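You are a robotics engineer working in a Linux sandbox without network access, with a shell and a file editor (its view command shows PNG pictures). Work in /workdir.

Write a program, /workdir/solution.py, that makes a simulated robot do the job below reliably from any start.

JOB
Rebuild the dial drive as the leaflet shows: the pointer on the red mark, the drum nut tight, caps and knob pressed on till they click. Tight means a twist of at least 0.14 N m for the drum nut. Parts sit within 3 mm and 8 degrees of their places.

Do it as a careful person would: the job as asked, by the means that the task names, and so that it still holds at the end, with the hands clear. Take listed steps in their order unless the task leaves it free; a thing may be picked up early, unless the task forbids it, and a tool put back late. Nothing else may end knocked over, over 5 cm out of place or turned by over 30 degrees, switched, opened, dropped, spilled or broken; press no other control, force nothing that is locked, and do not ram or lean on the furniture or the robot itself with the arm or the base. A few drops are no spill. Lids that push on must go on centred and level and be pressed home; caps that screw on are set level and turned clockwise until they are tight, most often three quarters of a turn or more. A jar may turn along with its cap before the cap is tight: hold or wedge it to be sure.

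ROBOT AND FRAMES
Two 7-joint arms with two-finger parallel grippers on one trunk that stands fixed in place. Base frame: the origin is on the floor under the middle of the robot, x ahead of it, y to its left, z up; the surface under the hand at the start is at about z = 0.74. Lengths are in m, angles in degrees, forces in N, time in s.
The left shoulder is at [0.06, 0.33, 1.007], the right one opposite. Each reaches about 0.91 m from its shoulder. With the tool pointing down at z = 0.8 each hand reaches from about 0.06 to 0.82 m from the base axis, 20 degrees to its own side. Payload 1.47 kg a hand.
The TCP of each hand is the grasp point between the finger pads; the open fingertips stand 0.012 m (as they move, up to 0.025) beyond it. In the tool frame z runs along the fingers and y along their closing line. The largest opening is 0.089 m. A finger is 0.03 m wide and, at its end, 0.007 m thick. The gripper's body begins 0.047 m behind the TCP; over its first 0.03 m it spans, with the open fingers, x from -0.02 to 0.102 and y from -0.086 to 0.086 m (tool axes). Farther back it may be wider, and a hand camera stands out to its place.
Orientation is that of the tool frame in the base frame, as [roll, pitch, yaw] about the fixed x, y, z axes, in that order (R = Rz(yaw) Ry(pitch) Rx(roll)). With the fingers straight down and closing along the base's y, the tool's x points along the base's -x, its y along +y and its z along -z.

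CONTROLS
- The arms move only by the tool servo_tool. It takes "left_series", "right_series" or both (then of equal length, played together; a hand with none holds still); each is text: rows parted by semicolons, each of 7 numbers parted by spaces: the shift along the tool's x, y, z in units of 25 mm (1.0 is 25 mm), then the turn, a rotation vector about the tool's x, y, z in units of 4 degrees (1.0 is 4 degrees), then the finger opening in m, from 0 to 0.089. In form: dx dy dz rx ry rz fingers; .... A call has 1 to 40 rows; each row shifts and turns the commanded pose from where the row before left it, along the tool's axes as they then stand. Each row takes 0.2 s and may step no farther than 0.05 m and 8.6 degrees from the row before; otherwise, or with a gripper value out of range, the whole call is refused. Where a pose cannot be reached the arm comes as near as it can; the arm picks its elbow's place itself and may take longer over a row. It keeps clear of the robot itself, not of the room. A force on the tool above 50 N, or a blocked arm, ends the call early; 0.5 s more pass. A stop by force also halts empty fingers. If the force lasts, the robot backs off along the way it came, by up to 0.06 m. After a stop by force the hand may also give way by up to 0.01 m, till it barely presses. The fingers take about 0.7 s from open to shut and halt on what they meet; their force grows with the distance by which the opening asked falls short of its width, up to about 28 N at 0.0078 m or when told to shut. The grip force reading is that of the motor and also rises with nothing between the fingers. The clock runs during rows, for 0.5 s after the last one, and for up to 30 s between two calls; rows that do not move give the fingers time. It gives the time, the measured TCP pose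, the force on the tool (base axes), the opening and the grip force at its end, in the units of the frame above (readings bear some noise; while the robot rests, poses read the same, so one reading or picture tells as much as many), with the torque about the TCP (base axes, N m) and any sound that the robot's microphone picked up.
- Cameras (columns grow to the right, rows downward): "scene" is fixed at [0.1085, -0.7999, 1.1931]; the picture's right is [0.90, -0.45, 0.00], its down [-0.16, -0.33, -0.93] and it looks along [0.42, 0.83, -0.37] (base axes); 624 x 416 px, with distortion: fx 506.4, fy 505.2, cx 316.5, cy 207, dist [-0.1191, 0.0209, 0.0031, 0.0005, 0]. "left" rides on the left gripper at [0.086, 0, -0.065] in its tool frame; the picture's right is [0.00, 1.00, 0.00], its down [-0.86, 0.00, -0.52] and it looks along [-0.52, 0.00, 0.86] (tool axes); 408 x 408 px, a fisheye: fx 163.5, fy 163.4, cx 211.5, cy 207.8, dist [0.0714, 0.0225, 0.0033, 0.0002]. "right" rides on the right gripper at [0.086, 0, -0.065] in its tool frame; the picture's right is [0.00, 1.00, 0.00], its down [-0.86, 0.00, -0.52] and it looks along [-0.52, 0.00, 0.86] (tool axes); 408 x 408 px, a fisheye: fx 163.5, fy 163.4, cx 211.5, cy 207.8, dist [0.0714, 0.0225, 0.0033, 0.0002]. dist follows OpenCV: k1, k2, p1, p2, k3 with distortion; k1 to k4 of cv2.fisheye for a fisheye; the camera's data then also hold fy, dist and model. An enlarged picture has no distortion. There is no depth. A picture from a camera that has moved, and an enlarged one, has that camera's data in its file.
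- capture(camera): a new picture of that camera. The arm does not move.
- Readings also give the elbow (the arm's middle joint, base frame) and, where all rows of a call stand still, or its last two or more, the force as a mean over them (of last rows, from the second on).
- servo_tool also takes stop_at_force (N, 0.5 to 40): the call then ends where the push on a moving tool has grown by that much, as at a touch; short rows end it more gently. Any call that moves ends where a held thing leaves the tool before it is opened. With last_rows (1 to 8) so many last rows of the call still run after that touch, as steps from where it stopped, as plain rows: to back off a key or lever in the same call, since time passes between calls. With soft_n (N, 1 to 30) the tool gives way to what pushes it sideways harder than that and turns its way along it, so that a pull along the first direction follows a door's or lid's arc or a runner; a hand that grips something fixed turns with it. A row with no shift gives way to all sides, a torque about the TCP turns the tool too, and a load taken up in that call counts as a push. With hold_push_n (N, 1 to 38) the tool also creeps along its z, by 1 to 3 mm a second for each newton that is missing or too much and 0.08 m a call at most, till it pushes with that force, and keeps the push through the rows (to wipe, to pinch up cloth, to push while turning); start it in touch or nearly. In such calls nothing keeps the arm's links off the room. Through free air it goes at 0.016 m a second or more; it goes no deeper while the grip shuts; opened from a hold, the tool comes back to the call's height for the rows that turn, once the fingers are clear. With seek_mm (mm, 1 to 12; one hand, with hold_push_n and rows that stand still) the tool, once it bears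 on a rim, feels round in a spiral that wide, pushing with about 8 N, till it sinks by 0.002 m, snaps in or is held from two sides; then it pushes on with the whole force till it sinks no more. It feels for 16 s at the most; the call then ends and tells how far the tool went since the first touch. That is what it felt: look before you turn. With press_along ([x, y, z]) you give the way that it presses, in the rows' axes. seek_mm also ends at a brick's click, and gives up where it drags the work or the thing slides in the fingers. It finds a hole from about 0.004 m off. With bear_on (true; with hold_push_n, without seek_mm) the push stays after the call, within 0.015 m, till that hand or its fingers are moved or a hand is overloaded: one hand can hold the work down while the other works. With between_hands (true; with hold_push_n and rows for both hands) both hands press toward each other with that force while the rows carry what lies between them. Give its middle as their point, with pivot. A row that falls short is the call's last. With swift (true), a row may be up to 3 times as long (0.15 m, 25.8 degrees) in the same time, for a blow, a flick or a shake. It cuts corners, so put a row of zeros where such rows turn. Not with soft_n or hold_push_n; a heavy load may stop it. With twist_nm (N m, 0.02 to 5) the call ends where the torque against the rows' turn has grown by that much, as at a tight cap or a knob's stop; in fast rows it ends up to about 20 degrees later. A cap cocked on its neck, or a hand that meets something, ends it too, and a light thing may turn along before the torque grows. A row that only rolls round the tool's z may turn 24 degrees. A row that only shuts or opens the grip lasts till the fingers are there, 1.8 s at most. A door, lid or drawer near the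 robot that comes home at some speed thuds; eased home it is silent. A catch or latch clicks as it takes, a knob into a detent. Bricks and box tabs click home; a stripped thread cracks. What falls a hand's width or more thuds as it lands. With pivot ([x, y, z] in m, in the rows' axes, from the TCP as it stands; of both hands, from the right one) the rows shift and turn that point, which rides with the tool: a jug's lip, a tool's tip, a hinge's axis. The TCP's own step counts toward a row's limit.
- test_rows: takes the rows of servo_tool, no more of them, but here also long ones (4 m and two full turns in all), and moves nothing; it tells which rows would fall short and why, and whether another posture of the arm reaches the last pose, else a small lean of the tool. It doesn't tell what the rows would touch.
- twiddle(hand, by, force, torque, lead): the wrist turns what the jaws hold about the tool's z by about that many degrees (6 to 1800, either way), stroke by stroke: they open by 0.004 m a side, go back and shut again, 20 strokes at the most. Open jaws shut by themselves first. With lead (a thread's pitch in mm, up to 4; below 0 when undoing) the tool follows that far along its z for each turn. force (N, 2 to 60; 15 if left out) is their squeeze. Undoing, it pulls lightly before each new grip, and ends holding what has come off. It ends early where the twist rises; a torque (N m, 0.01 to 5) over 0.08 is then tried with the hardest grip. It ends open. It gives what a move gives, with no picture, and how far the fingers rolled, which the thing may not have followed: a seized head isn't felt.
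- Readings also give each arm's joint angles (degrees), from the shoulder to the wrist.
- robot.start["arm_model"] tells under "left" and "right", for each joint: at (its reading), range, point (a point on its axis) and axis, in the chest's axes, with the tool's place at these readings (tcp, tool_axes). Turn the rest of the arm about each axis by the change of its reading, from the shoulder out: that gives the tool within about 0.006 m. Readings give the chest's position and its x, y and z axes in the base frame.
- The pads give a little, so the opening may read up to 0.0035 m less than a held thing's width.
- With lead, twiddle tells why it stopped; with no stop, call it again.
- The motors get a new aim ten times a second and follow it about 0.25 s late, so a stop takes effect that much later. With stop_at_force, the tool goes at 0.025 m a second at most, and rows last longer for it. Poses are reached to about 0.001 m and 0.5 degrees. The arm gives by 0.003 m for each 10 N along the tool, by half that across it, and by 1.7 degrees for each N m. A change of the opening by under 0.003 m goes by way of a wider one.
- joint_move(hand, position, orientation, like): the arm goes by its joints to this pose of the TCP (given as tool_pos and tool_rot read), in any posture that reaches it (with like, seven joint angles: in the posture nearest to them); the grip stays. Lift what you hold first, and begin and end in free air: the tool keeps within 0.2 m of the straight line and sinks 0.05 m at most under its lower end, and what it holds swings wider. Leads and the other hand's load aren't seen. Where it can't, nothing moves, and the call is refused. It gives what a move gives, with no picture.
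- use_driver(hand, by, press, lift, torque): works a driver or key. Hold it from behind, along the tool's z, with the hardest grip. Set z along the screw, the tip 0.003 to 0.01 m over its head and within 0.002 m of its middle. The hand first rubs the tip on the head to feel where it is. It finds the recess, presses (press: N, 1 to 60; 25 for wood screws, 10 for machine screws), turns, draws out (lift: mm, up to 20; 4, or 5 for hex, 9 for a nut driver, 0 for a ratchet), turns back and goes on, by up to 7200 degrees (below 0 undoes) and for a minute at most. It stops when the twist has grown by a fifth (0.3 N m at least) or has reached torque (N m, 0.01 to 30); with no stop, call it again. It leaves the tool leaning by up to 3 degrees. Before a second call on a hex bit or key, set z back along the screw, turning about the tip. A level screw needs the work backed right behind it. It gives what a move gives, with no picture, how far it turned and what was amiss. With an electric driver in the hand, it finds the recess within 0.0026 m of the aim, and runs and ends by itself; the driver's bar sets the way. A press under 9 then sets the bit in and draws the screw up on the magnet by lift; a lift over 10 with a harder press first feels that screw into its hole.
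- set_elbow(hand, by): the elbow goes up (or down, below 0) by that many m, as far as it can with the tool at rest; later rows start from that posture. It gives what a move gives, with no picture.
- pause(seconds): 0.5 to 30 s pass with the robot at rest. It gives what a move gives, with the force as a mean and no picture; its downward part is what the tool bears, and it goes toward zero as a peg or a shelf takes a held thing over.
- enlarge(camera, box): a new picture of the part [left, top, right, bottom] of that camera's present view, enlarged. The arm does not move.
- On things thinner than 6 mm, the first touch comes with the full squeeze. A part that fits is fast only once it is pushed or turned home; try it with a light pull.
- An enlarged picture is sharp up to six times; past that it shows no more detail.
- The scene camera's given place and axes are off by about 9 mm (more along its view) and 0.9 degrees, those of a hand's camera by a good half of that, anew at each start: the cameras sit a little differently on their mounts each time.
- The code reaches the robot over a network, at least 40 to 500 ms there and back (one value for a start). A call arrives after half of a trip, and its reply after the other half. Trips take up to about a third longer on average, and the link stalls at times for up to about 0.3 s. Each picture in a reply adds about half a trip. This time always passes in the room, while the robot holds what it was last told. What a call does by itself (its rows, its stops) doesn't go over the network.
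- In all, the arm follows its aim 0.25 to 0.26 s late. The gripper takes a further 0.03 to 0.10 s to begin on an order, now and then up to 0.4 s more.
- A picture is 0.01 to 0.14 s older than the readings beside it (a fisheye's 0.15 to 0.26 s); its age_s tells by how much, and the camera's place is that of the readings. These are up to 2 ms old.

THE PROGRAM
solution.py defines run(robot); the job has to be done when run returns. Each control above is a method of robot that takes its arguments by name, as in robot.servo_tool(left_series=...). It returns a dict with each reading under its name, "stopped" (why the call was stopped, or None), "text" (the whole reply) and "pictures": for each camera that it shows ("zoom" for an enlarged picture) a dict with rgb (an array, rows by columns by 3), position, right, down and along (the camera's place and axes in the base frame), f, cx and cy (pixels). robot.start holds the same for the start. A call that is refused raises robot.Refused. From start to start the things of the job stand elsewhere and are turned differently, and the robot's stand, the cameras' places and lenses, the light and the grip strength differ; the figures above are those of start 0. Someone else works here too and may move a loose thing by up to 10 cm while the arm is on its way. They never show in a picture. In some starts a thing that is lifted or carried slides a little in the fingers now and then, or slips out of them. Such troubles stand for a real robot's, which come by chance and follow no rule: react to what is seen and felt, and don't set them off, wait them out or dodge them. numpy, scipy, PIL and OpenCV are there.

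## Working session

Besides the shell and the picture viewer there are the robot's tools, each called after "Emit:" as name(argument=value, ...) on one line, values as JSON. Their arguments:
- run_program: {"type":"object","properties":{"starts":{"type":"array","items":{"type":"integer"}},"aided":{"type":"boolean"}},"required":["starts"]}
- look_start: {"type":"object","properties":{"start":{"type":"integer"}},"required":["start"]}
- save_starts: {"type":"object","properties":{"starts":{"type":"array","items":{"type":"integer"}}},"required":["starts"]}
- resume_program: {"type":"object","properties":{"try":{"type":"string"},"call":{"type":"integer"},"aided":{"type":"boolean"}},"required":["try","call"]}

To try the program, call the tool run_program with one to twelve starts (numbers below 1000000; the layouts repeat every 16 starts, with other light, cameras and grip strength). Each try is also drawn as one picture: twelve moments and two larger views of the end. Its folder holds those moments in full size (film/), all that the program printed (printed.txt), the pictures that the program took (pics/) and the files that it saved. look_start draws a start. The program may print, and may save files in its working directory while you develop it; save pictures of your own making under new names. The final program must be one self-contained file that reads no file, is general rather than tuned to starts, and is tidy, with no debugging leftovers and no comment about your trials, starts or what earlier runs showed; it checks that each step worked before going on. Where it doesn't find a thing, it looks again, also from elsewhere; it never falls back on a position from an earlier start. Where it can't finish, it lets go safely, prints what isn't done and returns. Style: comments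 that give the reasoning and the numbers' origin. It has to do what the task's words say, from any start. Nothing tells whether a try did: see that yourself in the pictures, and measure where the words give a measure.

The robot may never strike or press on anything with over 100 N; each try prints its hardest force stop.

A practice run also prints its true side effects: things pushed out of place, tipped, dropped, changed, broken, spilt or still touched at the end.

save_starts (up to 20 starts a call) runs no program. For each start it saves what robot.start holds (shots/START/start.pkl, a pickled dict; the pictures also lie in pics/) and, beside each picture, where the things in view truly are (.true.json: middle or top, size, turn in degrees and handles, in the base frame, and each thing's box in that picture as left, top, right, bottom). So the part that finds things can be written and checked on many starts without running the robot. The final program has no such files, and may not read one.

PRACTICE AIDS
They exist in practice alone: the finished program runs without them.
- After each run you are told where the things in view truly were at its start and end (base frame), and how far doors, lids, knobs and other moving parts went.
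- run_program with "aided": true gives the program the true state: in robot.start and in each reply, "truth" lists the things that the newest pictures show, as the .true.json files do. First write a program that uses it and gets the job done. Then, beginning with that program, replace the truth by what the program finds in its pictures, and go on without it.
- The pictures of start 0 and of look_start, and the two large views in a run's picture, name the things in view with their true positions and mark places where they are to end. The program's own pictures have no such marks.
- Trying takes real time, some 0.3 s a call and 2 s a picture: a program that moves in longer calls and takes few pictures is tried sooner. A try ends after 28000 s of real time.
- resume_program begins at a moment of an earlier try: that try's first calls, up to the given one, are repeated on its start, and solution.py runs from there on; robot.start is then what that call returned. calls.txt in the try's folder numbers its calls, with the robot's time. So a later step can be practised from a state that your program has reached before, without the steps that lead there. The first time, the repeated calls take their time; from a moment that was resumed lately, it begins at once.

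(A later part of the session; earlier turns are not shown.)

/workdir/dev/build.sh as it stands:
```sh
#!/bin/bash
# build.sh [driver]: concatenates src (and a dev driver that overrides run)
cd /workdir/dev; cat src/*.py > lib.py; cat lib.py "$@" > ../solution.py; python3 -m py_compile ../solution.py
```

```bash
cd /workdir && cat dev/src/70_plan.py; sed -n 1,200p dev/src/80_job.py
```

```text
# ---------------------------------------------------------------- room for the hand, and where to grip

@functools.lru_cache
def hand_points(gap):
    """Points on the fingers, and on the gripper's body, the camera and the wrist (tool frame)."""
    def block(xs, ys, zs):
        return [(x, sign * y, z) for x in xs for y in ys for z in zs for sign in (-1, 1)]

    side, tip = gap / 2 / MM, fingertip(gap) / MM
    fingers = (block(np.linspace(-15, 15, 9), side + np.array([0, 3.5, 7]), [tip])
               + block((-15, 15), (side, side + 8), tip - np.array([4, 8, 12, 16, 24, 32]))
               + block(np.linspace(-15, 15, 9), (side + 12, side + 16), [tip - 18]))
    # The side away from the camera is the one that a lean brings down, so no post must fit between its points.
    back = range(-85, -186, -20)
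    body = (block((-15, 15), (side + 8, side + 30), [tip - 42]) + block((-20, 0, 20), (10, 30, 50, 70, 86), [-47])
            + block([-20], (10, 30, 50, 70, 86), [-66]) + block([-55], (10, 30), back) + block([-30], [50], back)
            + block((45, 70, 102), (8, 25), [-47]) + block([50], [15], back[::2]) + block([25], [45], back[::2]))
    return np.array(fingers) * MM, np.array(body) * MM


def distance_from(blocked):
    return cv2.distanceTransform((~blocked).astype(np.uint8), cv2.DIST_L2, 5) * MM


class Terrain:
    """Maps of the heights that a hand has to stay above, in cells of 1 mm in the board's frame."""
    HALF = np.array([450, 600])

    def __init__(self, bench, but=None):
        self.bench, self.to_cells = bench, np.diag([1 / MM, 1 / MM, 1, 1]) @ inv(bench.board)
        self.to_cells[:2, 3] += self.HALF + 0.5
        x, y = np.ogrid[-self.HALF[0]:self.HALF[0], -self.HALF[1]:self.HALF[1]]
        behind, beside = x * MM - BOARD_HALF[0], abs(y) * MM - BOARD_HALF[1]
        heights = np.where((abs(x) * MM < BOARD_HALF[0]) & (beside < 0), 0, -BOARD_THICK).astype(np.float32)
        plate = flat_grid(bench.chassis, PLATE_HALF, 0.7 * MM).reshape(-1, 3)
        for points in [plate] + [apply(thing.pose, thing.shape.surface) for thing in bench.things(but)[2:]]:
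            np.maximum.at(heights, *self.cells(points))
        self.tight, self.wide = (cv2.dilate(heights, cv2.getStructuringElement(cv2.MORPH_ELLIPSE, (size, size)))
                                 for size in (4 + 1, 24 + 1))
        # What stands round the board is not measured but given room: behind it the leaflet, which rises
        # at 55 degrees to 0.265 m; beside it a basket or a tray with a 50 mm rim, and cloth up to 0.15 m.
        leaflet = np.clip(1.43 * (behind - 0.01), 0, 0.27)
        basket = np.clip(np.minimum(5 * (beside - 0.015), 0.035 + 0.7 * beside), 0, 0.15)
        self.clutter = np.maximum(leaflet, basket) - BOARD_THICK

    def cells(self, points):
        local = apply(self.to_cells, points)
        return tuple(np.clip(local[..., k].astype(int), 0, 2 * self.HALF[k] - 1) for k in (0, 1)), local[..., 2]

    def clearances(self, frames, points, *maps):
        """For each map and frame, the least height of the points (given in that frame) above the map."""
        cells, z = self.cells(points @ frames[:, :3, :3].transpose(0, 2, 1) + frames[:, None, :3, 3])
        return [(z - heights[cells]).min(1) for heights in maps]

    def cost(self, arm, frames, gaps):
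        """How ill the hand frames suit the arm and the room, with the fingers at each of these gaps."""
        cost = np.full(len(frames), np.inf)
        upright = np.flatnonzero(frames[:, 2, 2] < -0.42)  # beyond 65 degrees the wrist comes down on the table
        cost[upright] = arm.strain(frames[upright]) + 4 * (1 + frames[upright, 2, 2])
        fingers, body = (np.concatenate(points) for points in zip(*map(hand_points, gaps)))
        left = np.flatnonzero(np.isfinite(cost))
        for some in np.array_split(left, len(left) // 2000 + 1):
            tight, wide, loose = self.clearances(frames[some], fingers, self.tight, self.wide, self.clutter)
            solid, doubtful = self.clearances(frames[some], body, self.wide, self.clutter)
            wrist = arm.posture(frames[some])[0][:, 2] - self.bench.table_z
            cost[some] += np.where((tight > 0.9 * MM) & (solid > 8 * MM) & (wrist > 0.11), 0, np.inf)
            cost[some] += (np.maximum(3 * MM - tight, 0) / (3 * MM)) ** 2 + np.clip(-wide / 0.008, 0, 1)
            cost[some] += (np.maximum(-loose, 0) + np.maximum(0.01 - doubtful, 0)) / 0.02
        for failed in self.bench.failed:  # try something else where a grip has gone wrong
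            cost += 3 * alike(frames, failed, 0.02, 15)
        return cost

    def safe_height(self, arm, goal):
        """The TCP height at which the hand and its load pass 12 mm over all that lies on the way, and over
        a part 20 mm high that someone may have put there."""
        frames = np.array([arm.aim] + arm.swing(arm.aim, goal, 0.015))
        points = [*hand_points(round(arm.gap, 3)), *hand_points(arm.gap_asked)]
        if arm.load:
            points.append(apply(arm.load.pose, arm.load.shape.sample))
        clearance, = self.clearances(frames, np.concatenate(points), np.maximum(self.wide, self.clutter).clip(0.02))
        return (frames[:, 2, 3] - clearance).max() + 12 * MM

    def hover(self, hand, gap, top):
        """The frame from which the fingers set out for a grip: 15 mm above the part's top and clear of the clutter.
        Straight down is free by the maps.  But beside the board a rim may hang over leaning fingers; coming along
        their own length, they sweep no room that they do not fill in the end."""
        fingers = hand_points(gap)[0]
        way = UP if self.clearances(hand[None], fingers, self.clutter)[0][0] > 0 else -hand[:3, 2]
        for distance in np.arange(0.03, 0.2, 0.002):
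            frame = shift(*distance * way) @ hand
            clutter, = self.clearances(frame[None], fingers, self.clutter)
            if apply(frame, fingers)[:, 2].min() > top + 0.015 and clutter[0] > 5 * MM:
                break
        return frame

    def free_spots(self, radius, arms, count):
        """Places on the board with this much room round them, the ones nearest to both arms first."""
        room = distance_from(abs(self.tight) > MM)
        points = flat_grid(self.bench.board, BOARD_HALF, 0.01).reshape(-1, 3)
        room = room[self.cells(points)[0]]
        far = np.max([np.linalg.norm(points[:, :2] - arm.shoulder[:2], axis=1) for arm in arms], 0)
        spots = []
        for k in np.argsort(np.maximum(far, 0.56) - 3 * np.minimum(room - radius, 0.03)):
            if room[k] > radius and len(spots) < count and all(np.linalg.norm(points[k] - s) > 0.07 for s in spots):
                spots.append(points[k])
        return spots

    def way_out(self, thing):
        """The straight slide, of 30 mm at most, that comes nearest to leaving a finger's room all round the part.
        A brink is less in the way than a wall."""
        level = apply(thing.pose, thing.shape.sample)[:, 2].min() - self.bench.board[2, 3]
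        heights = np.maximum(self.tight, self.clutter) - level
        room = np.minimum(distance_from(heights > 3 * MM), distance_from(heights < -3 * MM) + 8 * MM)
        lengths = np.arange(0, 31, 2) * MM
        slides = np.array([np.outer(lengths, turn_z(angle)[:3, 0]) for angle in range(0, 360, 15)])
        room = room[self.cells(thing.middle + slides)[0]]
        free = np.minimum.accumulate(room, 1) > min(room[0, 0], thing.shape.width / 2) - MM
        gain = np.minimum(room, thing.shape.radius + 0.016) * free - 0.05 * lengths
        return slides[np.unravel_index(gain.argmax(), gain.shape)]


# Where the pads can take each part: turn about its z (degrees), width, the half-length and the range of
# heights of the patch that they touch (mm).  On a round part the patch is a line.
HOLDS = {PULLEY: [(0, 23, 0, 0, 9)], CAP: [(0, 13, 0, 0, 10.4)], FLYWHEEL: [(0, 48, 0, 0, 14)],
         DRUM: [(0, 22, 0, 9, 20), (0, 58, 0, 0, 9)], KNOB: [(0, 32, 0, 0, 18)], NUT: [(0, 22, 0, 4, 13)],
         POINTER: [(0, 16, 12, 1, 16), (180, 16, 12, 1, 16), (90, 26, 7, 1, 16), (270, 26, 7, 1, 16)]}
SPARE = 9 * MM  # how much wider than the part the fingers open


@functools.lru_cache
def grips(kind):
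    """All ways to hold a part, as batches (width, hand frames in the part's frame, costs), the best first."""
    batches = []
    for spin, width, half, low, high in HOLDS[kind]:
        width, tip, frames, costs = width * MM, fingertip(width * MM), [], []
        patch = MM * np.array([(x, 0, z) for x in range(-half, half + 1) for z in np.arange(low + 0.25, high, 0.5)])
        rest = apply(turn_z(-spin), kind.surface[::3])
        rest = rest[abs(rest[:, 1]) > width / 2 + MM]  # what sticks out into the fingers' way
        offsets = [sign * offset for offset in (4, 7, 9.5, 11.5, 13, 15.5, 18) for sign in (-1, 1)] + [0]
        for lean, offset, depth in itertools.product(range(-180, 180, 10), offsets, np.arange(-3, 7, 1.5)):
            frame = hand_frame(patch.mean(0), 0, lean) @ shift(-offset * MM, 0, depth * MM - tip)
            (x, _, z), (rest_x, _, rest_z) = apply(inv(frame), patch).T, apply(inv(frame), rest).T
            share = ((abs(x) < 14 * MM) & (z < tip - 0.5 * MM)).mean() * (1.6 if half else 1)  # a face has more to give
            if share > 0.38 and not ((abs(rest_x) < 17 * MM) & (rest_z < tip + 1.4 * MM)).any():
                frames.append(turn_z(spin) @ frame)
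                costs.append(6 * max(0, 1 - share) ** 2 + (offset / 12) ** 2 + 1.5 * abs(math.sin(math.radians(lean))))
        order = np.argsort(costs)
        batches += [(width, np.array(frames)[some], np.array(costs)[some])
                    for some in np.array_split(order, len(order) // 60)]
    return sorted(batches, key=lambda batch: batch[2][0])


def spun(kind, pose, step=10):
    """The poses that differ from this one by turns that leave the part as it is."""
    if not kind.round:
        return pose[None]
    flips = [np.eye(4), shift(z=kind.height) @ turn_x(180)][:1 + kind.reversible]
    return np.array([pose @ flip @ turn_z(angle) for flip in flips for angle in range(0, 360, step)])


def aligned(kind, pose, like):
    """The same pose, told so that it is as near as can be to another."""
    if kind.reversible and pose[:3, 2] @ like[:3, 2] < 0:
        pose = pose @ shift(z=kind.height) @ turn_x(180)
    return pose @ turn_z(heading(like[:3, 1] @ pose[:3, :3]) - 90) if kind.round else pose


def best_poses(terrain, arm, poses, extra, width, frames):
    """For each grip (hand frame in the part's frame) the least cost among the part's poses, and that pose.
    The pads have to close about level, or one of them would come down on the part."""
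    hands = poses[:, None] @ frames
    slope = abs(hands[..., 2, 1])
    cost = np.full(slope.shape, np.inf)
    cost[slope < 0.3] = terrain.cost(arm, hands[slope < 0.3], (width, width + SPARE))
    cost += 8 * slope + np.reshape(extra, (-1, 1))
    return cost.min(0), poses[cost.argmin(0)]


Plan = collections.namedtuple("Plan", "cost arm width grip start")


def plan_move(terrain, arms, thing, goals, extra=0.0):
    """The arm and the grip that best take the thing from where it lies to one of the goal poses."""
    best, starts, extra = Plan(np.inf, *[None] * 4), spun(thing.shape, thing.pose), extra + np.zeros(len(goals))
    for (width, frames, costs), (arm, handicap) in itertools.product(grips(thing.shape), arms):
        if costs[0] > best.cost:
            break
        taking, start = best_poses(terrain, arm, starts, 0.0, width, frames)
        total = costs + taking + handicap
        hopeful = np.flatnonzero(total < best.cost)
        if len(hopeful):
            cheap = extra < best.cost - total.min()
            total = total[hopeful] + best_poses(terrain, arm, goals[cheap], extra[cheap], width, frames[hopeful])[0]
            if total.min() < best.cost:
                k = hopeful[total.argmin()]
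                best = Plan(total.min(), arm, width, frames[k], start[k])
    return best


def resting_poses(thing, spots, chassis):
    """Poses in which to put a part down on these spots, and their costs.  Let go at a lean it drops onto its foot,
    if it is well short of tipping over.  On its side is the half-way stop for a part that is upside down, and just
    as it is the last resort; both cost more than any way of setting it upright, or it might be moved about for ever.
    The pointer is best laid down turned as it is to sit."""
    kind, leanings = thing.shape, [(np.eye(4), 0)]
    foot = kind.surface[kind.surface[:, 2] < 2 * MM]
    for axis in [(0, 1, 0), (0, -1, 0)] + [(1, 0, 0), (-1, 0, 0)] * (not kind.round):
        tipping = math.degrees(math.atan((foot @ np.cross(axis, UP)).max() / kind.middle[2]))
        leans = [(lean, cost) for lean, cost in ((12, 1), (24, 3), (34, 4.5), (48, 6), (60, 8)) if lean < tipping - 8]
        if axis != (1, 0, 0):  # that side of the pointer has the needle
            leans += [(90, 15), (110, 16)]
        leanings += [(turn(axis, lean), cost) for lean, cost in leans]
    poses, costs = [], []
    for leaning, cost in leanings + [(thing.pose, 30)]:
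        leaning = shift(*-apply(leaning, kind.middle)) @ leaning
        lowest = apply(leaning, kind.surface)[:, 2].min()
        for (rank, spot), yaw in itertools.product(enumerate(spots), range(0, 360, 20)):
            poses.append(shift(*spot - lowest * UP) @ turn_z(heading(chassis[:3, 0]) + yaw) @ leaning)
            costs.append(cost + 0.2 * rank + (0 if kind.round else abs(wrap(yaw)) / 90))
    return np.array(poses), np.array(costs)


# ---------------------------------------------------------------- looking

class Observer:
    """Moves the arms about, one at a time, and keeps the picture of the bench up to date."""

    def __init__(self, robot):
        self.robot = robot
        self.arms = [Arm(robot, "left"), Arm(robot, "right")]
        self.out = list(self.arms)  # the arms that are over the board
        self.bench, self.red_mark = None, None
        self.missing = collections.Counter({PULLEY: 3, CAP: 3, POINTER: 1, FLYWHEEL: 1, DRUM: 1, KNOB: 1, NUT: 1})
        self.surveys = 0

    def drive(self, arm, goal):
        """Travel just high enough.  An arm that is wound up, or has fallen short twice, first gets a fresh posture."""
        for attempt in range(3):
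            if attempt == 2 or arm.wound_up and not arm.load:
                arm.unwind()
            if arm.travel(goal, Terrain(self.bench).safe_height(arm, goal)):
                return
        arm.unreached.append(goal)
        raise OutOfReach(f"the {arm.side} arm did not get to {goal[:3, 3].round(3)}")

    def go(self, arm, goal):
        for other in self.out:
            if other is not arm:
                self.drive(other, other.parked)
        self.out = [arm]
        self.drive(arm, goal)

    def choice_of_arms(self):
        """The arms with their handicaps: the one that is out already goes first."""
        return [(arm, 0.0 if arm in self.out else 0.6) for arm in self.arms]

    def face(self, point, distance, roll=30, lean=0, arm=None, unlike=()):
        """Aim a camera at the point, at about this roll and lean, and from another side than the `unlike` views."""
        terrain, options = Terrain(self.bench), []
        for candidate, handicap in [(arm, 0.0)] if arm else self.choice_of_arms():
            for change, back in itertools.product(range(-80, 121, 20), (0, 0.04)):
                frames = candidate.frames_to_see(point, distance + back, roll + change, lean)
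                cost = terrain.cost(candidate, frames, (OPEN,)) + 0.3 * np.arange(len(frames))
                for view in unlike:
                    cost += 20 * np.maximum(-(frames @ CAMERA)[:, :3, 2] @ unit(view.eye - point) - 0.8, 0)
                cost += handicap + abs(change) / 40 + back / 0.04
                options.append((cost.min(), candidate, frames[cost.argmin()]))
        cost, arm, frame = min(options, key=lambda option: option[0])
        if cost == np.inf:
            raise OutOfReach(f"no camera gets a view of {np.round(point, 3)}")
        if not arm.load:
            arm.gap_asked = OPEN
        self.go(arm, frame)
        return arm

    def see(self, point, distance, radius, *how, **more):
        return self.face(point, distance, *how, **more).look(point, radius)

    def get_bearings(self):
        """Find the chassis and the board from high up, then calibrate both cameras on the dial."""
        views, self.out = [], list(self.arms)
        for ahead, aside in ((0.48, 0.17), (0.38, 0.2), (0.56, 0.2)):
            for arm in self.arms:
                arm.reset_posture(arm.upright_at((ahead, arm.sign * aside - 0.04, 1.06), 30))
            views += [arm.look((ahead + 0.09, arm.pose[1, 3] - arm.sign * 0.03, TABLE_Z), 0.28) for arm in self.arms]
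            middle = (0.57, -0.05, TABLE_Z + BOARD_THICK + PLATE_THICK)
            score, chassis = max((search_dial(view, middle, 0.3, range(0, 360, 6), 4 * MM) for view in views[-2:]),
                                 key=lambda found: found[0])
            if score > 0.45:  # the chassis scores 0.55 to 0.7, other things about 0.25
                break
        else:
            raise Trouble("the chassis is nowhere to be seen")
        self.bench, sightings = Bench(chassis, find_board(views, chassis)), []
        for arm in self.arms:
            count = 0
            for roll, lean, along in ((25, 8, 0), (30, -30, 1), (90, 0, -1), (150, -8, 1), (60, -15, -1), (120, -15, 0),
                                      (200, 0, 0), (45, 0, 1)):
                # Without a shift along the dial, a turn of the camera would pass for one of the chassis.
                self.face(apply(chassis, DIAL_MIDDLE + (0.08 * along, 0, 0)), 0.21, roll, lean, arm)
                view = arm.look(apply(chassis, DIAL_MIDDLE), 0.1)
                found = find_dial(view, chassis, 0.03, rises=range(-12, 13, 6))  # as much as a mount can be off
                if found:
                    sightings.append((view, found[1]))
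                    chassis = self.bench.chassis = calibrate(chassis if sightings[1:] else found[0], sightings)
                    count += 1
                if count == 5:
                    break
            if count < 3:
                raise Trouble(f"the {arm.side} camera does not make out the dial")
        marks = [find_red_mark(view, chassis) for view, _ in sightings]
        if not any(mark is not None for mark in marks):
            raise Trouble("the red mark is not to be seen")
        self.red_mark = np.median([mark for mark in marks if mark is not None])
        self.bench.board = find_board(views, chassis)

    def survey(self):
        """Look over the board and 0.1 m round it for the parts that are still missing, in twelve pictures
        that overlap.  Each new survey looks from other sides."""
        near_roll, far_roll, ahead = ((90, 30, 0), (140, 70, 0.02), (50, 110, -0.02))[self.surveys % 3]
        self.surveys += 1
        views = []
        for arm in sorted(self.arms, key=lambda arm: arm not in self.out):
            for column, rows in ((1, (-1, 0, 1)), (1 / 3, (1, 0, -1))):
                for row in rows:
                    point = apply(self.bench.board, (ahead + 0.15 * row, arm.sign * column * 0.265, 0))
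                    views.append(self.see(point, 0.29, 0.125, near_roll if row < 0 else far_roll, -10, arm))
        self.bench.board = refine_board(self.bench.board, views)
        loose = self.bench.loose = []
        for score, thing in self.bench.finds(views, +self.missing):
            wanted = sum(other.shape is thing.shape for other in loose) < self.missing[thing.shape]
            if wanted and all(max(thing.overlap([other]), other.overlap([thing])) < 0.1 for other in loose):
                if score > 0.6 and thing.standing:
                    loose.append(thing)
                else:  # a chance fit would stand in the way of later plans
                    with contextlib.suppress(OutOfReach):
                        self.inspect(thing)

    def replace(self, thing, seen):
        self.bench.loose[:] = [other for other in self.bench.loose if other is not thing] + [seen] * bool(seen)

    def inspect(self, thing):
        """Look at a part closely, from two sides unless it plainly stands.  Returns it, or None if it is not there."""
        kind, point, others = thing.shape, thing.middle, self.bench.things(thing)
        views, known = [], [thing]
        for _ in range(2):
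            views.append(self.see(point, 0.17, kind.radius + 0.025, unlike=views))
            evidence, seen = self.bench.recognise(kind, views, point, 0.018, 6, others, known)
            if seen.standing and evidence > 0.68:
                break
            known.append(seen)
        else:
            for rival in +self.missing:
                rival_evidence, rival_seen = self.bench.recognise(rival, views, point, 0.018, 4, others)
                if rival_evidence > evidence + 0.08:
                    evidence, seen = rival_evidence, rival_seen
        seen.views = views
        if evidence < 0.5 or seen.overlap(others[2:]) > 0.15:
            seen = None
        self.replace(thing, seen)
        return seen if seen and seen.shape is kind else None

    def find(self, kind):
        """A loose part of this kind; of several, the rightmost, as the axles are filled from the right."""
        for surveys in range(4):
            if surveys:
                self.survey()
            for thing in sorted(self.bench.loose, key=lambda thing: thing.middle[1]):
                if thing.shape is kind:
                    thing = thing if thing.views or thing.standing else self.inspect(thing)
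                    if thing:
                        return thing
        raise GiveUp(f"no {kind.name} is to be found")

    def in_the_way(self, arm):
        return self.bench.fitted + ([arm.held()] if arm.load else [])

    def update_chassis(self, frame, points):
        """Take a new sighting over where it differs by more than a single picture's error."""
        if np.linalg.norm(apply(frame @ inv(self.bench.chassis), points) - points, axis=-1).max() > 0.9 * MM:
            self.bench.move_chassis(frame)

    def locate_chassis(self, arm=None):
        """Look at the dial where it was, and if it is not there, all round from higher up."""
        guess = self.bench.chassis
        for roll in (30, 100, 60):
            view = self.see(apply(guess, DIAL_MIDDLE), 0.21, 0.1, roll, 0, arm)
            found = find_dial(view, guess, 0.02, self.in_the_way(view.arm))
            if found:
                return self.update_chassis(place_chassis(view, *found), apply(guess, [axle.foot for axle in AXLES]))
            view = self.see(guess[:3, 3], 0.36, 0.24, roll, -10, arm)
            guess = search_dial(view, guess[:3, 3], 0.13, range(0, 360, 6), 4 * MM)[1]
        raise Trouble("the chassis is not where it was, and cannot be found")

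    def glance_at_dial(self, arm, point):
        """Check without moving where the chassis stands near this point.  False if enough of the dial should be
        in sight, and is not."""
        chassis, things = self.bench.chassis, self.in_the_way(arm)
        along = np.clip(apply(inv(chassis), point)[0], -0.04, 0.04)
        view = arm.look(apply(chassis, DIAL_MIDDLE + (along, 0, 0)), 0.075)
        match = lock_on_dial(view, chassis, things, rough=False)
        if match:
            self.update_chassis(place_chassis(view, chassis, match), point)
        return bool(match) or (dial_marks_in_sight(view, chassis, things) & DIAL_TICKS).sum() < 14

    def check_load(self, arm):
        """See how the part sits in the fingers now.  The pads centre it and square it up, so it can only have
        slid or pitched between them.  What shows along the closing line is the camera's error."""
        kind, expected = arm.load.shape, arm.held()
        view = arm.look(expected.middle, kind.radius + 0.012)
        closing = arm.pose[:3, 1]
        level = unit(np.cross(closing, UP))
        down = np.cross(closing, level)
        freedom = np.array([np.r_[way, 0, 0, 0] for way in (level, down, closing)] + [np.r_[0, 0, 0, closing]])
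        slides = [way * length * MM for length in (3, 6, 9, 12) for way in (down, level, -level)]
        rated = []
        for slide, pitch in itertools.product([0 * down] + slides, (0, -12, 12)):
            start = shift(*expected.middle + slide) @ turn(closing, pitch) @ shift(*-expected.middle)
            seen = fit(Thing(kind, start @ expected.pose), [view], (), freedom, stay=(0.3, 0, 0.3, 0))
            # Of fits that are about as good, the one with the least change is the likeliest.
            change = np.linalg.norm(seen.middle - expected.middle) / (4 * MM) + seen.turn_from(expected) / 5
            rated.append((seen.evidence([view]) - 0.01 * change, seen))
        evidence, seen = max(rated, key=lambda item: item[0])
```

```bash
cd /workdir && sed -n 201,615p dev/src/80_job.py
```

```text
        if evidence > 0.3:
            centred = shift(*closing * ((expected.middle - seen.middle) @ closing)) @ seen.pose
            arm.load = Thing(kind, inv(arm.pose) @ centred)
        return evidence > 0.3

    def check_seat(self, views, kind, seat):
        """The part on its seat as the pictures show it, or None.  A post leaves it free to rise and little else;
        on the rail it can also slide and rock."""
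        others = [thing for thing in self.bench.fitted if np.linalg.norm(thing.pose[:2, 3] - seat[:2, 3]) > MM
                  or thing.pose[2, 3] > seat[2, 3] + MM] + [Thing(FITTINGS, self.bench.chassis)]
        freedom = np.array([np.r_[way, 0, 0, 0] for way in seat[:3, :3].T] + [np.r_[0, 0, 0, seat[:3, 1]]])
        firm = 20 if len(views) == 1 else 1  # one picture hardly tells a rise from a shift
        stay, slides = ((firm, firm, 0), [0]) if kind.round else ((1, firm, 0, 0), (0, -4, 4))
        tried = [fit(Thing(kind, seat @ shift(slide * MM, 0, rise * MM)), views, others, freedom[:len(stay)], stay=stay)
                 for rise in (0, 3, 6, 9) for slide in slides]
        seen = max(tried, key=lambda thing: thing.evidence(views, others))
        seen.views = views
        return seen if seen.evidence(views, others) > 0.4 else None


# ---------------------------------------------------------------- fitting the parts

# The leaflet's steps 2 to 6: the part, its post, and the height of its underside above the plate in mm.
def steps_of_leaflet(chassis):
    axles = sorted(AXLES, key=lambda post: apply(chassis, post.foot)[1])
    return ([(PULLEY, axle, 6) for axle in axles] + [(CAP, axle, 15) for axle in axles] + [(POINTER, None, 2.5)]
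            + [(FLYWHEEL, DRIVE_SHAFT, 4), (DRUM, DRUM_SHAFT, 6), (KNOB, DRIVE_SHAFT, 18), (NUT, DRUM_SHAFT, 26)])


HOVER = 12 * MM  # more than a part can slide and still be held


class Fitter(Observer):
    def seat(self, step):
        _, post, height = step
        foot = post.foot if post else np.array([self.red_mark, RAIL_Y, 0])
        return self.bench.chassis @ shift(*foot + height * MM * UP)

    def resting_places(self, terrain, thing):
        spots = terrain.free_spots(thing.shape.radius + 8 * MM, self.arms, 4)
        if not spots:
            raise GiveUp(f"there is no room on the board for the {thing.shape.name}")
        return resting_poses(thing, spots, self.bench.chassis)

    def plan(self, thing, seat):
        """How to take the part (None if the fingers cannot get round it), and whether it can go straight to its
        seat or is better put down once more."""
        kind, terrain, arms = thing.shape, Terrain(self.bench, thing), self.choice_of_arms()
        direct = plan_move(terrain, arms, thing, spun(kind, seat))
        if direct.cost < 4:
            return direct, True
        poses, costs = self.resting_places(terrain, thing)
        relay = plan_move(terrain, arms, thing, poses, costs)
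        if min(direct.cost, relay.cost) == np.inf:
            return None, False
        onward = plan_move(terrain, arms, Thing(kind, poses[0]), spun(kind, seat))
        if min(direct.cost, relay.cost + onward.cost) == np.inf:
            raise Trouble(f"the fingers find no way to bring the {kind.name} to its seat")
        # Each further handling is a risk, so it has to be worth something.
        return (direct, True) if direct.cost < relay.cost + onward.cost + 1.5 else (relay, False)

    def pick(self, thing, seat):
        """Take the part.  Returns the arm, and whether the grip suits the seat."""
        kind, confirmed = thing.shape, False
        for _ in range(6):
            plan, direct = self.plan(thing, seat)
            if not plan:
                thing, confirmed = self.look_again(self.drag(thing)), True
                continue
            arm, wide = plan.arm, plan.width + SPARE + 0.02  # wide enough to see all of the part
            arm.gap_asked = wide
            self.go(arm, Terrain(self.bench).hover(plan.start @ plan.grip, wide, thing.top))
            # Someone may have moved it meanwhile, so the last look comes from just above.
            view, others = arm.look(thing.middle, kind.radius + 0.02), self.bench.things(thing)
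            views = thing.views[-2:] + [view]
            _, seen = self.bench.recognise(kind, views, thing.middle, 0.012, 4, others, [thing])
            # A rim or a shadow can spoil this one view; a part that closer looks have just confirmed needs less.
            plain = seen.evidence([view], others) > (0.5 if seen.standing else 0.35) * (0.6 if confirmed else 1)
            if not plain or not (seen.flat or thing.views) or seen.turn_from(thing) > 12:
                thing, confirmed = self.look_again(thing), True
                continue
            self.replace(thing, seen)
            thing, seen.views = seen, views
            hand, terrain = aligned(kind, seen.pose, plan.start) @ plan.grip, Terrain(self.bench, thing)
            if np.isfinite(terrain.cost(arm, hand[None], (plan.width, plan.width + SPARE))[0]):
                self.grasp(plan, thing, hand, terrain.hover(hand, wide, thing.top))
                return arm, direct
        raise Trouble(f"no grip on the {kind.name} holds up at a closer look")

    def look_again(self, thing):
        seen = self.inspect(thing)
        if not seen:
            raise Trouble(f"the {thing.shape.name} is not where it was")
        return seen

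    def drag(self, thing):
        """Slide the part into more room, with the shut fingers bearing lightly on its top."""
        slide, points = Terrain(self.bench, thing).way_out(thing), apply(thing.pose, thing.shape.surface)
        if not slide.any():
            raise Trouble(f"the fingers find no way to take the {thing.shape.name}")
        top = points[points[:, 2] > points[:, 2].max() - 0.7 * MM].mean(0)
        arm, hand = self.best_frame(lambda arm: [tips_on(top, arm.yaw_for(top, roll), lean)
                                                 for lean in (0, 15, 30) for roll in range(30, 300, 15)],
                                    0.0, np.linspace(0 * slide, slide, 5), thing)
        self.touch(arm, hand, 3)
        arm.line(shift(z=-MM) @ arm.aim, hold=2)  # after a stop the hand barely presses; this makes it 3 N
        arm.line(shift(*slide) @ arm.aim, 0.002, hold=2, stop_at_force=8)
        arm.line(shift(z=0.025) @ arm.aim, 0.008)
        moved = Thing(thing.shape, shift(*slide / 2) @ thing.pose)  # one that rolls goes half as far as the fingers
        self.replace(thing, moved)
        return moved

    def grasp(self, plan, thing, hand, hover):
        """Feel the way from the hover to the grip, shut the fingers and come back."""
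        arm, name, fault = plan.arm, thing.shape.name, None
        depth = thing.top + 5 * MM - apply(hand, hand_points(plan.width)[0])[:, 2].min()
        above = between(hand, hover, min(1.0, depth / (hover - hand)[2, 3]))
        self.bench.failed.append(hand)  # until it has proved good
        arm.gap_asked = plan.width + SPARE
        arm.line(hover, hold=2)
        for goal in (above, hand):
            if arm.line(goal, 0.004, stop_at_force=6) and arm.pose[2, 3] > goal[2, 3] + 1.2 * MM:
                fault = f"a finger met something beside the {name}"
                break
            arm.home_in(goal, 0.7 * MM)
        else:
            arm.fingers(0)
            if not -3.5 * MM < arm.gap - plan.width < 1.5 * MM:  # the pads give by up to 3.5 mm
                fault = f"the fingers closed to {arm.gap / MM:.1f} mm on the {name}"
        if fault:
            arm.fingers(plan.width + SPARE)
            arm.line(hover, 0.008)
            raise Trouble(fault)
        self.replace(thing, None)
        arm.width = plan.width
        arm.load = Thing(thing.shape, shift(*(inv(arm.pose) @ hand)[:3, 3] * (1, 0, 1)) @ inv(plan.grip))
        # First straight up, as the part may lie against the board's edge.
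        raised = shift(z=BOARD_THICK + MM) @ arm.aim
        arm.play(arm.path(arm.aim, raised, 0.006) + [raised] + arm.path(raised, hover, 0.01))
        self.bench.failed.pop()

    def carry(self, arm, poses, extra, height):
        """Bring the load to this height above the best of the poses.  Returns that pose, or None if none suits."""
        cost, pose = best_poses(Terrain(self.bench), arm, poses, extra, arm.width, inv(arm.load.pose)[None])
        if cost[0] == np.inf:
            return None
        self.go(arm, shift(z=height) @ pose[0] @ inv(arm.load.pose))
        self.still_holding(arm)
        return pose[0]

    def still_holding(self, arm):
        if arm.gap < arm.width - 4 * MM:
            name, arm.load = arm.load.shape.name, None
            raise Trouble(f"the {name} slipped out of the fingers")

    def lower(self, arm, hand, force):
        """Down until the load bears with this force; where it binds sideways, give way and go on.
        Returns how far the hand is still above its goal."""
        arm.rest()
        weight = arm.force
        for _ in range(4):
            arm.line(shift(z=hand[2, 3] - 4 * MM - arm.aim[2, 3]) @ arm.aim, 0.002, stop_at_force=force)
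            sideways = (arm.force - weight) * (1, 1, 0)
            if arm.pose[2, 3] < hand[2, 3] + 1.6 * MM or np.linalg.norm(sideways) < 1.5:
                break
            arm.line(shift(*0.15 * MM * sideways) @ arm.aim, hold=1)  # the arm gives 0.15 mm a newton across the tool
        return arm.pose[2, 3] - hand[2, 3]

    def let_go(self, arm):
        """Open, and rise until the fingers are clear of the part."""
        top = arm.held().top
        arm.fingers(arm.width + SPARE)
        arm.load = None
        tips = apply(arm.pose, hand_points(arm.width)[0])[:, 2].min()
        arm.line(shift(z=max(0.0, top - tips) + 0.012) @ arm.aim, 0.008)

    def set_down(self, arm):
        """Put the load down on a free spot of the board, as upright as the grip allows."""
        kind = arm.load.shape
        for _ in range(2):
            poses, costs = self.resting_places(Terrain(self.bench), arm.held())
            # Where it sits deeper in the fingers than planned, they reach the board first and it drops the last 3 mm.
            pose = self.carry(arm, np.r_[poses, shift(z=3 * MM) @ poses], np.r_[costs, costs + 3], HOVER)
            before = arm.load
            if pose is not None:
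                self.check_load(arm)
                if apart(before.pose, arm.load.pose)[1] < 6:
                    break
        else:  # just as it hangs
            held = arm.held().pose
            lowest = apply(held, kind.surface)[:, 2].min()
            pose = shift(*(poses[0] - held)[:2, 3], self.bench.board[2, 3] - lowest) @ held
            self.go(arm, shift(z=3 * HOVER) @ pose @ inv(arm.load.pose))
        self.lower(arm, pose @ inv(arm.load.pose), 3)
        self.let_go(arm)
        thing = self.bench.laid_flat(Thing(kind, pose))
        thing.flat = tilt(pose) < 1  # else it has dropped onto its foot and needs a look
        self.bench.loose.append(thing)

    def insert(self, arm, step):
        """Put the load on its post or on the rail, and press it home if it is one that clicks."""
        kind, post, height = step
        entry = (post.top if post else RAIL_HEIGHT) - height * MM  # how far it slides on
        lost = False
        for attempt in range(5):
            if lost:
                self.locate_chassis(arm)
            if self.carry(arm, spun(kind, self.seat(step)), 0.0, entry + HOVER) is None:
                return False
            if not self.glance_at_dial(arm, self.seat(step)[:3, 3]) and not lost:
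                lost = True
                continue
            if not self.check_load(arm):
                raise Trouble(f"the {kind.name} does not sit in the fingers as it was taken")
            hand = aligned(kind, self.seat(step), arm.held().pose) @ inv(arm.load.pose)
            if Terrain(self.bench).cost(arm, hand[None], (arm.width, arm.width + SPARE))[0] == np.inf:
                lost = False
                continue
            above = shift(z=entry + 3 * MM) @ hand
            arm.line(shift(z=HOVER - 3 * MM) @ above)
            arm.line(above, 0.004, stop_at_force=5)
            arm.home_in(above, 0.4 * MM)
            arm.heard = ""
            left = self.lower(arm, hand, 5)
            if left > entry - 3 * MM and attempt:
                arm.play([], hold=2, hold_push_n=8, seek_mm=4, press_along=(-arm.pose[2, :3]).tolist())
                arm.aim = arm.pose
                left = self.lower(arm, hand, 5)
            self.still_holding(arm)
            if left < entry - 3 * MM and arm.reply["stopped"]:
                break
            arm.line(shift(z=entry + HOVER - left) @ arm.aim, 0.005, hold=1)
            lost = not lost
        else:
            raise Trouble(f"the {kind.name} does not go on")
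        for force in (14, 24) if kind in (CAP, KNOB) else ():
            if not clicked(arm):  # the arm gives 0.3 mm a newton along the tool
                arm.line(shift(z=-2 * MM - 0.3 * MM * force) @ arm.aim, 0.001, stop_at_force=force)
        self.let_go(arm)
        return True

    def best_frame(self, frames_for, gap, shifts=(0.02 * UP,), but=None):
        """The arm and hand frame that suit best at all these shifts, of those that the function offers each arm."""
        terrain, options = Terrain(self.bench, but), []
        for arm, handicap in self.choice_of_arms():
            frames = np.array(frames_for(arm))
            cost = np.max([terrain.cost(arm, shift(*way) @ frames, (gap,)) for way in shifts], 0) + handicap
            options.append((cost.min(), arm, frames[cost.argmin()]))
        cost, arm, frame = min(options, key=lambda option: option[0])
        if cost == np.inf:
            raise OutOfReach("neither hand has room there")
        return arm, frame

    def touch(self, arm, hand, force):
        """Come down with shut fingers, to about this hand frame, until they bear with the force."""
        arm.gap_asked = 0.0
        self.go(arm, shift(z=0.012) @ hand)
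        arm.home_in(shift(z=0.012) @ hand, 0.7 * MM)
        arm.heard = ""
        self.lower(arm, shift(z=-4 * MM) @ hand, force)

    def press(self, thing):
        """Press on a cap or the knob with the shut fingers."""
        top = apply(thing.pose, thing.shape.height * UP)
        arm, hand = self.best_frame(lambda arm: [tips_on(top, arm.yaw_for(top, roll), lean)
                                                 for lean in (0, 10, 20) for roll in (30, 60, 90)], 0.0)
        self.touch(arm, hand, 4)
        for force in (18, 32):
            if not clicked(arm):
                arm.line(shift(z=-2 * MM - 0.3 * MM * force) @ arm.aim, 0.001, stop_at_force=force)
        arm.line(shift(z=0.025) @ arm.aim, 0.008)
        arm.fingers(0.05)
        return arm

    def tighten(self, step, nut):
        """Screw the nut down its thread of 1 mm pitch.  The twist builds up over the last 30 degrees, and the wrist
        reads it only to 0.05 N m.  So a stop at 0.2 N m shows that the nut is down, and a last pull of 0.3 N m,
        about all that the pads hold, puts it well past the 0.14 asked for."""
        down = False
        for _ in range(9):
            # The fingertips stay 2.5 mm above the knurl's lower edge, well clear of the drum's hub.
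            point = np.r_[nut.pose[:2, 3], nut.pose[2, 3] + 6.5 * MM + fingertip(0.022)]
            arm, hand = self.best_frame(lambda arm: [arm.upright_at(point, 50)], 0.034)
            arm.gap_asked = 0.034
            self.go(arm, shift(z=0.015) @ hand)
            arm.home_in(shift(z=0.015) @ hand, 0.7 * MM)
            if arm.line(hand, 0.004, stop_at_force=6):
                raise Trouble("a finger met something beside the nut")
            arm.home_in(hand, 0.35 * MM)
            by, torque = (150, 0.3) if down else (1800, 0.2)
            reply = arm.note(arm.robot.twiddle(hand=arm.side, by=by, force=20, torque=torque, lead=1.0))
            arm.aim = arm.pose
            arm.line(shift(z=0.02) @ arm.aim, 0.008)
            nut = self.examine(step, arm)
            if not nut:
                raise Trouble("the nut has come off its shaft")
            if down and seated(nut, self.seat(step)):
                return True
            down = "torque" in (reply["stopped"] or "") and seated(nut, self.seat(step))
        raise GiveUp("the nut does not screw down")

    def examine(self, step, arm=None):
        """The part on its seat, or None.  Unless one picture shows it well seated, the chassis is located anew,
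        as pressing can shift it, and a second picture is taken from the side."""
        kind = step[0]
        point, radius = apply(self.seat(step), kind.middle), kind.radius + 0.02
        views = [arm.look(point, radius) if arm else self.see(point, 0.17, radius)]
        self.glance_at_dial(views[0].arm, point)
        seen = self.check_seat(views, kind, self.seat(step))
        if not (seated(seen, self.seat(step)) or kind is NUT and seen and seen.evidence(views) > 0.6):
            self.locate_chassis()
            views.append(self.see(apply(self.seat(step), kind.middle), 0.17, radius, 70, unlike=views))
            seen = self.check_seat(views, kind, self.seat(step))
        return seen

    def finish(self, step, arm=None):
        """Check the part, and press or screw it home.  Returns whether it is fitted, and the part if it is there."""
        kind = step[0]
        for attempt in range(3):
            heard = arm and clicked(arm)
            seen, seat = self.examine(step, arm), self.seat(step)
            if not seen:
                break
            if kind is NUT:
                return self.tighten(step, seen), seen
            if seated(seen, seat) and (heard or attempt or kind not in (CAP, KNOB)):
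                return True, seen
            if attempt == 2 or np.linalg.norm((seen.pose - seat)[:2, 3]) > 1.8 * MM:
                break
            arm = self.press(seen)
        return False, seen

    def free_hands(self):
        for arm in list(self.out):
            if arm.load and arm.gap > arm.width - 4 * MM:
                self.set_down(arm)
            arm.load = None
            arm.fingers(max(arm.gap + SPARE, arm.gap_asked))
            arm.line(shift(z=0.03) @ arm.aim, 0.01)

    def do(self, step, in_doubt=False):
        """Fit one part.  After any trouble, take stock anew: the part may be on its seat, or anywhere."""
        kind = step[0]
        for _ in range(20):
            try:
                if in_doubt:
                    self.free_hands()
                    self.locate_chassis()
                    fitted, seen = self.finish(step)
                else:
                    arm, direct = self.pick(self.find(kind), self.seat(step))
                    if not (direct and self.insert(arm, step)):
                        self.set_down(arm)
                        continue
                    fitted, seen = self.finish(step, arm)
                if fitted:
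                    break
                if seen:
                    self.bench.loose.append(seen)  # to be taken off and put on anew
                else:
                    self.survey()
                in_doubt = False
            except (Trouble, self.robot.Refused) as trouble:
                print(f"{kind.name}: {trouble}; looking again")
                in_doubt = True
        else:
            raise GiveUp(f"the {kind.name} could not be fitted")
        self.bench.fitted.append(Thing(kind, self.seat(step)))
        self.missing[kind] -= 1

    def persist(self, action):
        for _ in range(3):
            try:
                return action()
            except (Trouble, self.robot.Refused) as trouble:
                print(f"{trouble}; trying again")
        raise GiveUp("three tries did not help")

    def rebuild(self):
        self.persist(self.get_bearings)
        self.persist(self.survey)
        steps = steps_of_leaflet(self.bench.chassis)
        for step in steps:
            self.do(step)
        # The pointer alone is not held by anything, and the fingers have since worked next to it.
        self.bench.fitted = [thing for thing in self.bench.fitted if thing.shape is not POINTER]
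        self.missing[POINTER] += 1
        self.do(next(step for step in steps if step[0] is POINTER), in_doubt=True)

    def withdraw(self):
        if self.bench:  # else the hands have never come down
            self.free_hands()
            for arm in sorted(self.arms, key=lambda arm: arm not in self.out):
                self.drive(arm, arm.ready)


def seated(thing, seat):
    """Within 1.8 mm and 5 degrees: the job allows 3 mm and 8 degrees, and the pictures err by up to 1 mm."""
    return bool(thing) and np.all(np.less(apart(thing.pose, seat), (1.8 * MM, 5)))


def clicked(arm):
    return "snap" in arm.heard or "click" in arm.heard


def run(robot):
    fitter = Fitter(robot)
    try:
        fitter.rebuild()
    except GiveUp as why:
        print(f"Stopped, as {why}.  Not fitted:", ", ".join(kind.name for kind in fitter.missing.elements()))
    try:
        fitter.persist(fitter.withdraw)
    except GiveUp as why:
        print(f"The hands could not be drawn back, as {why}.")
```

```bash
cd /workdir && dev/build.sh && cmp solution.py dev/lib.py && echo clean && cp solution.py dev/sol_036.py && wc -l solution.py && grep -nE "open\(|pickle|truth|np\.save|imwrite|import os" solution.py; python3 -m pyflakes solution.py 2>/dev/null | head
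```

```text
clean
1995 solution.py
```

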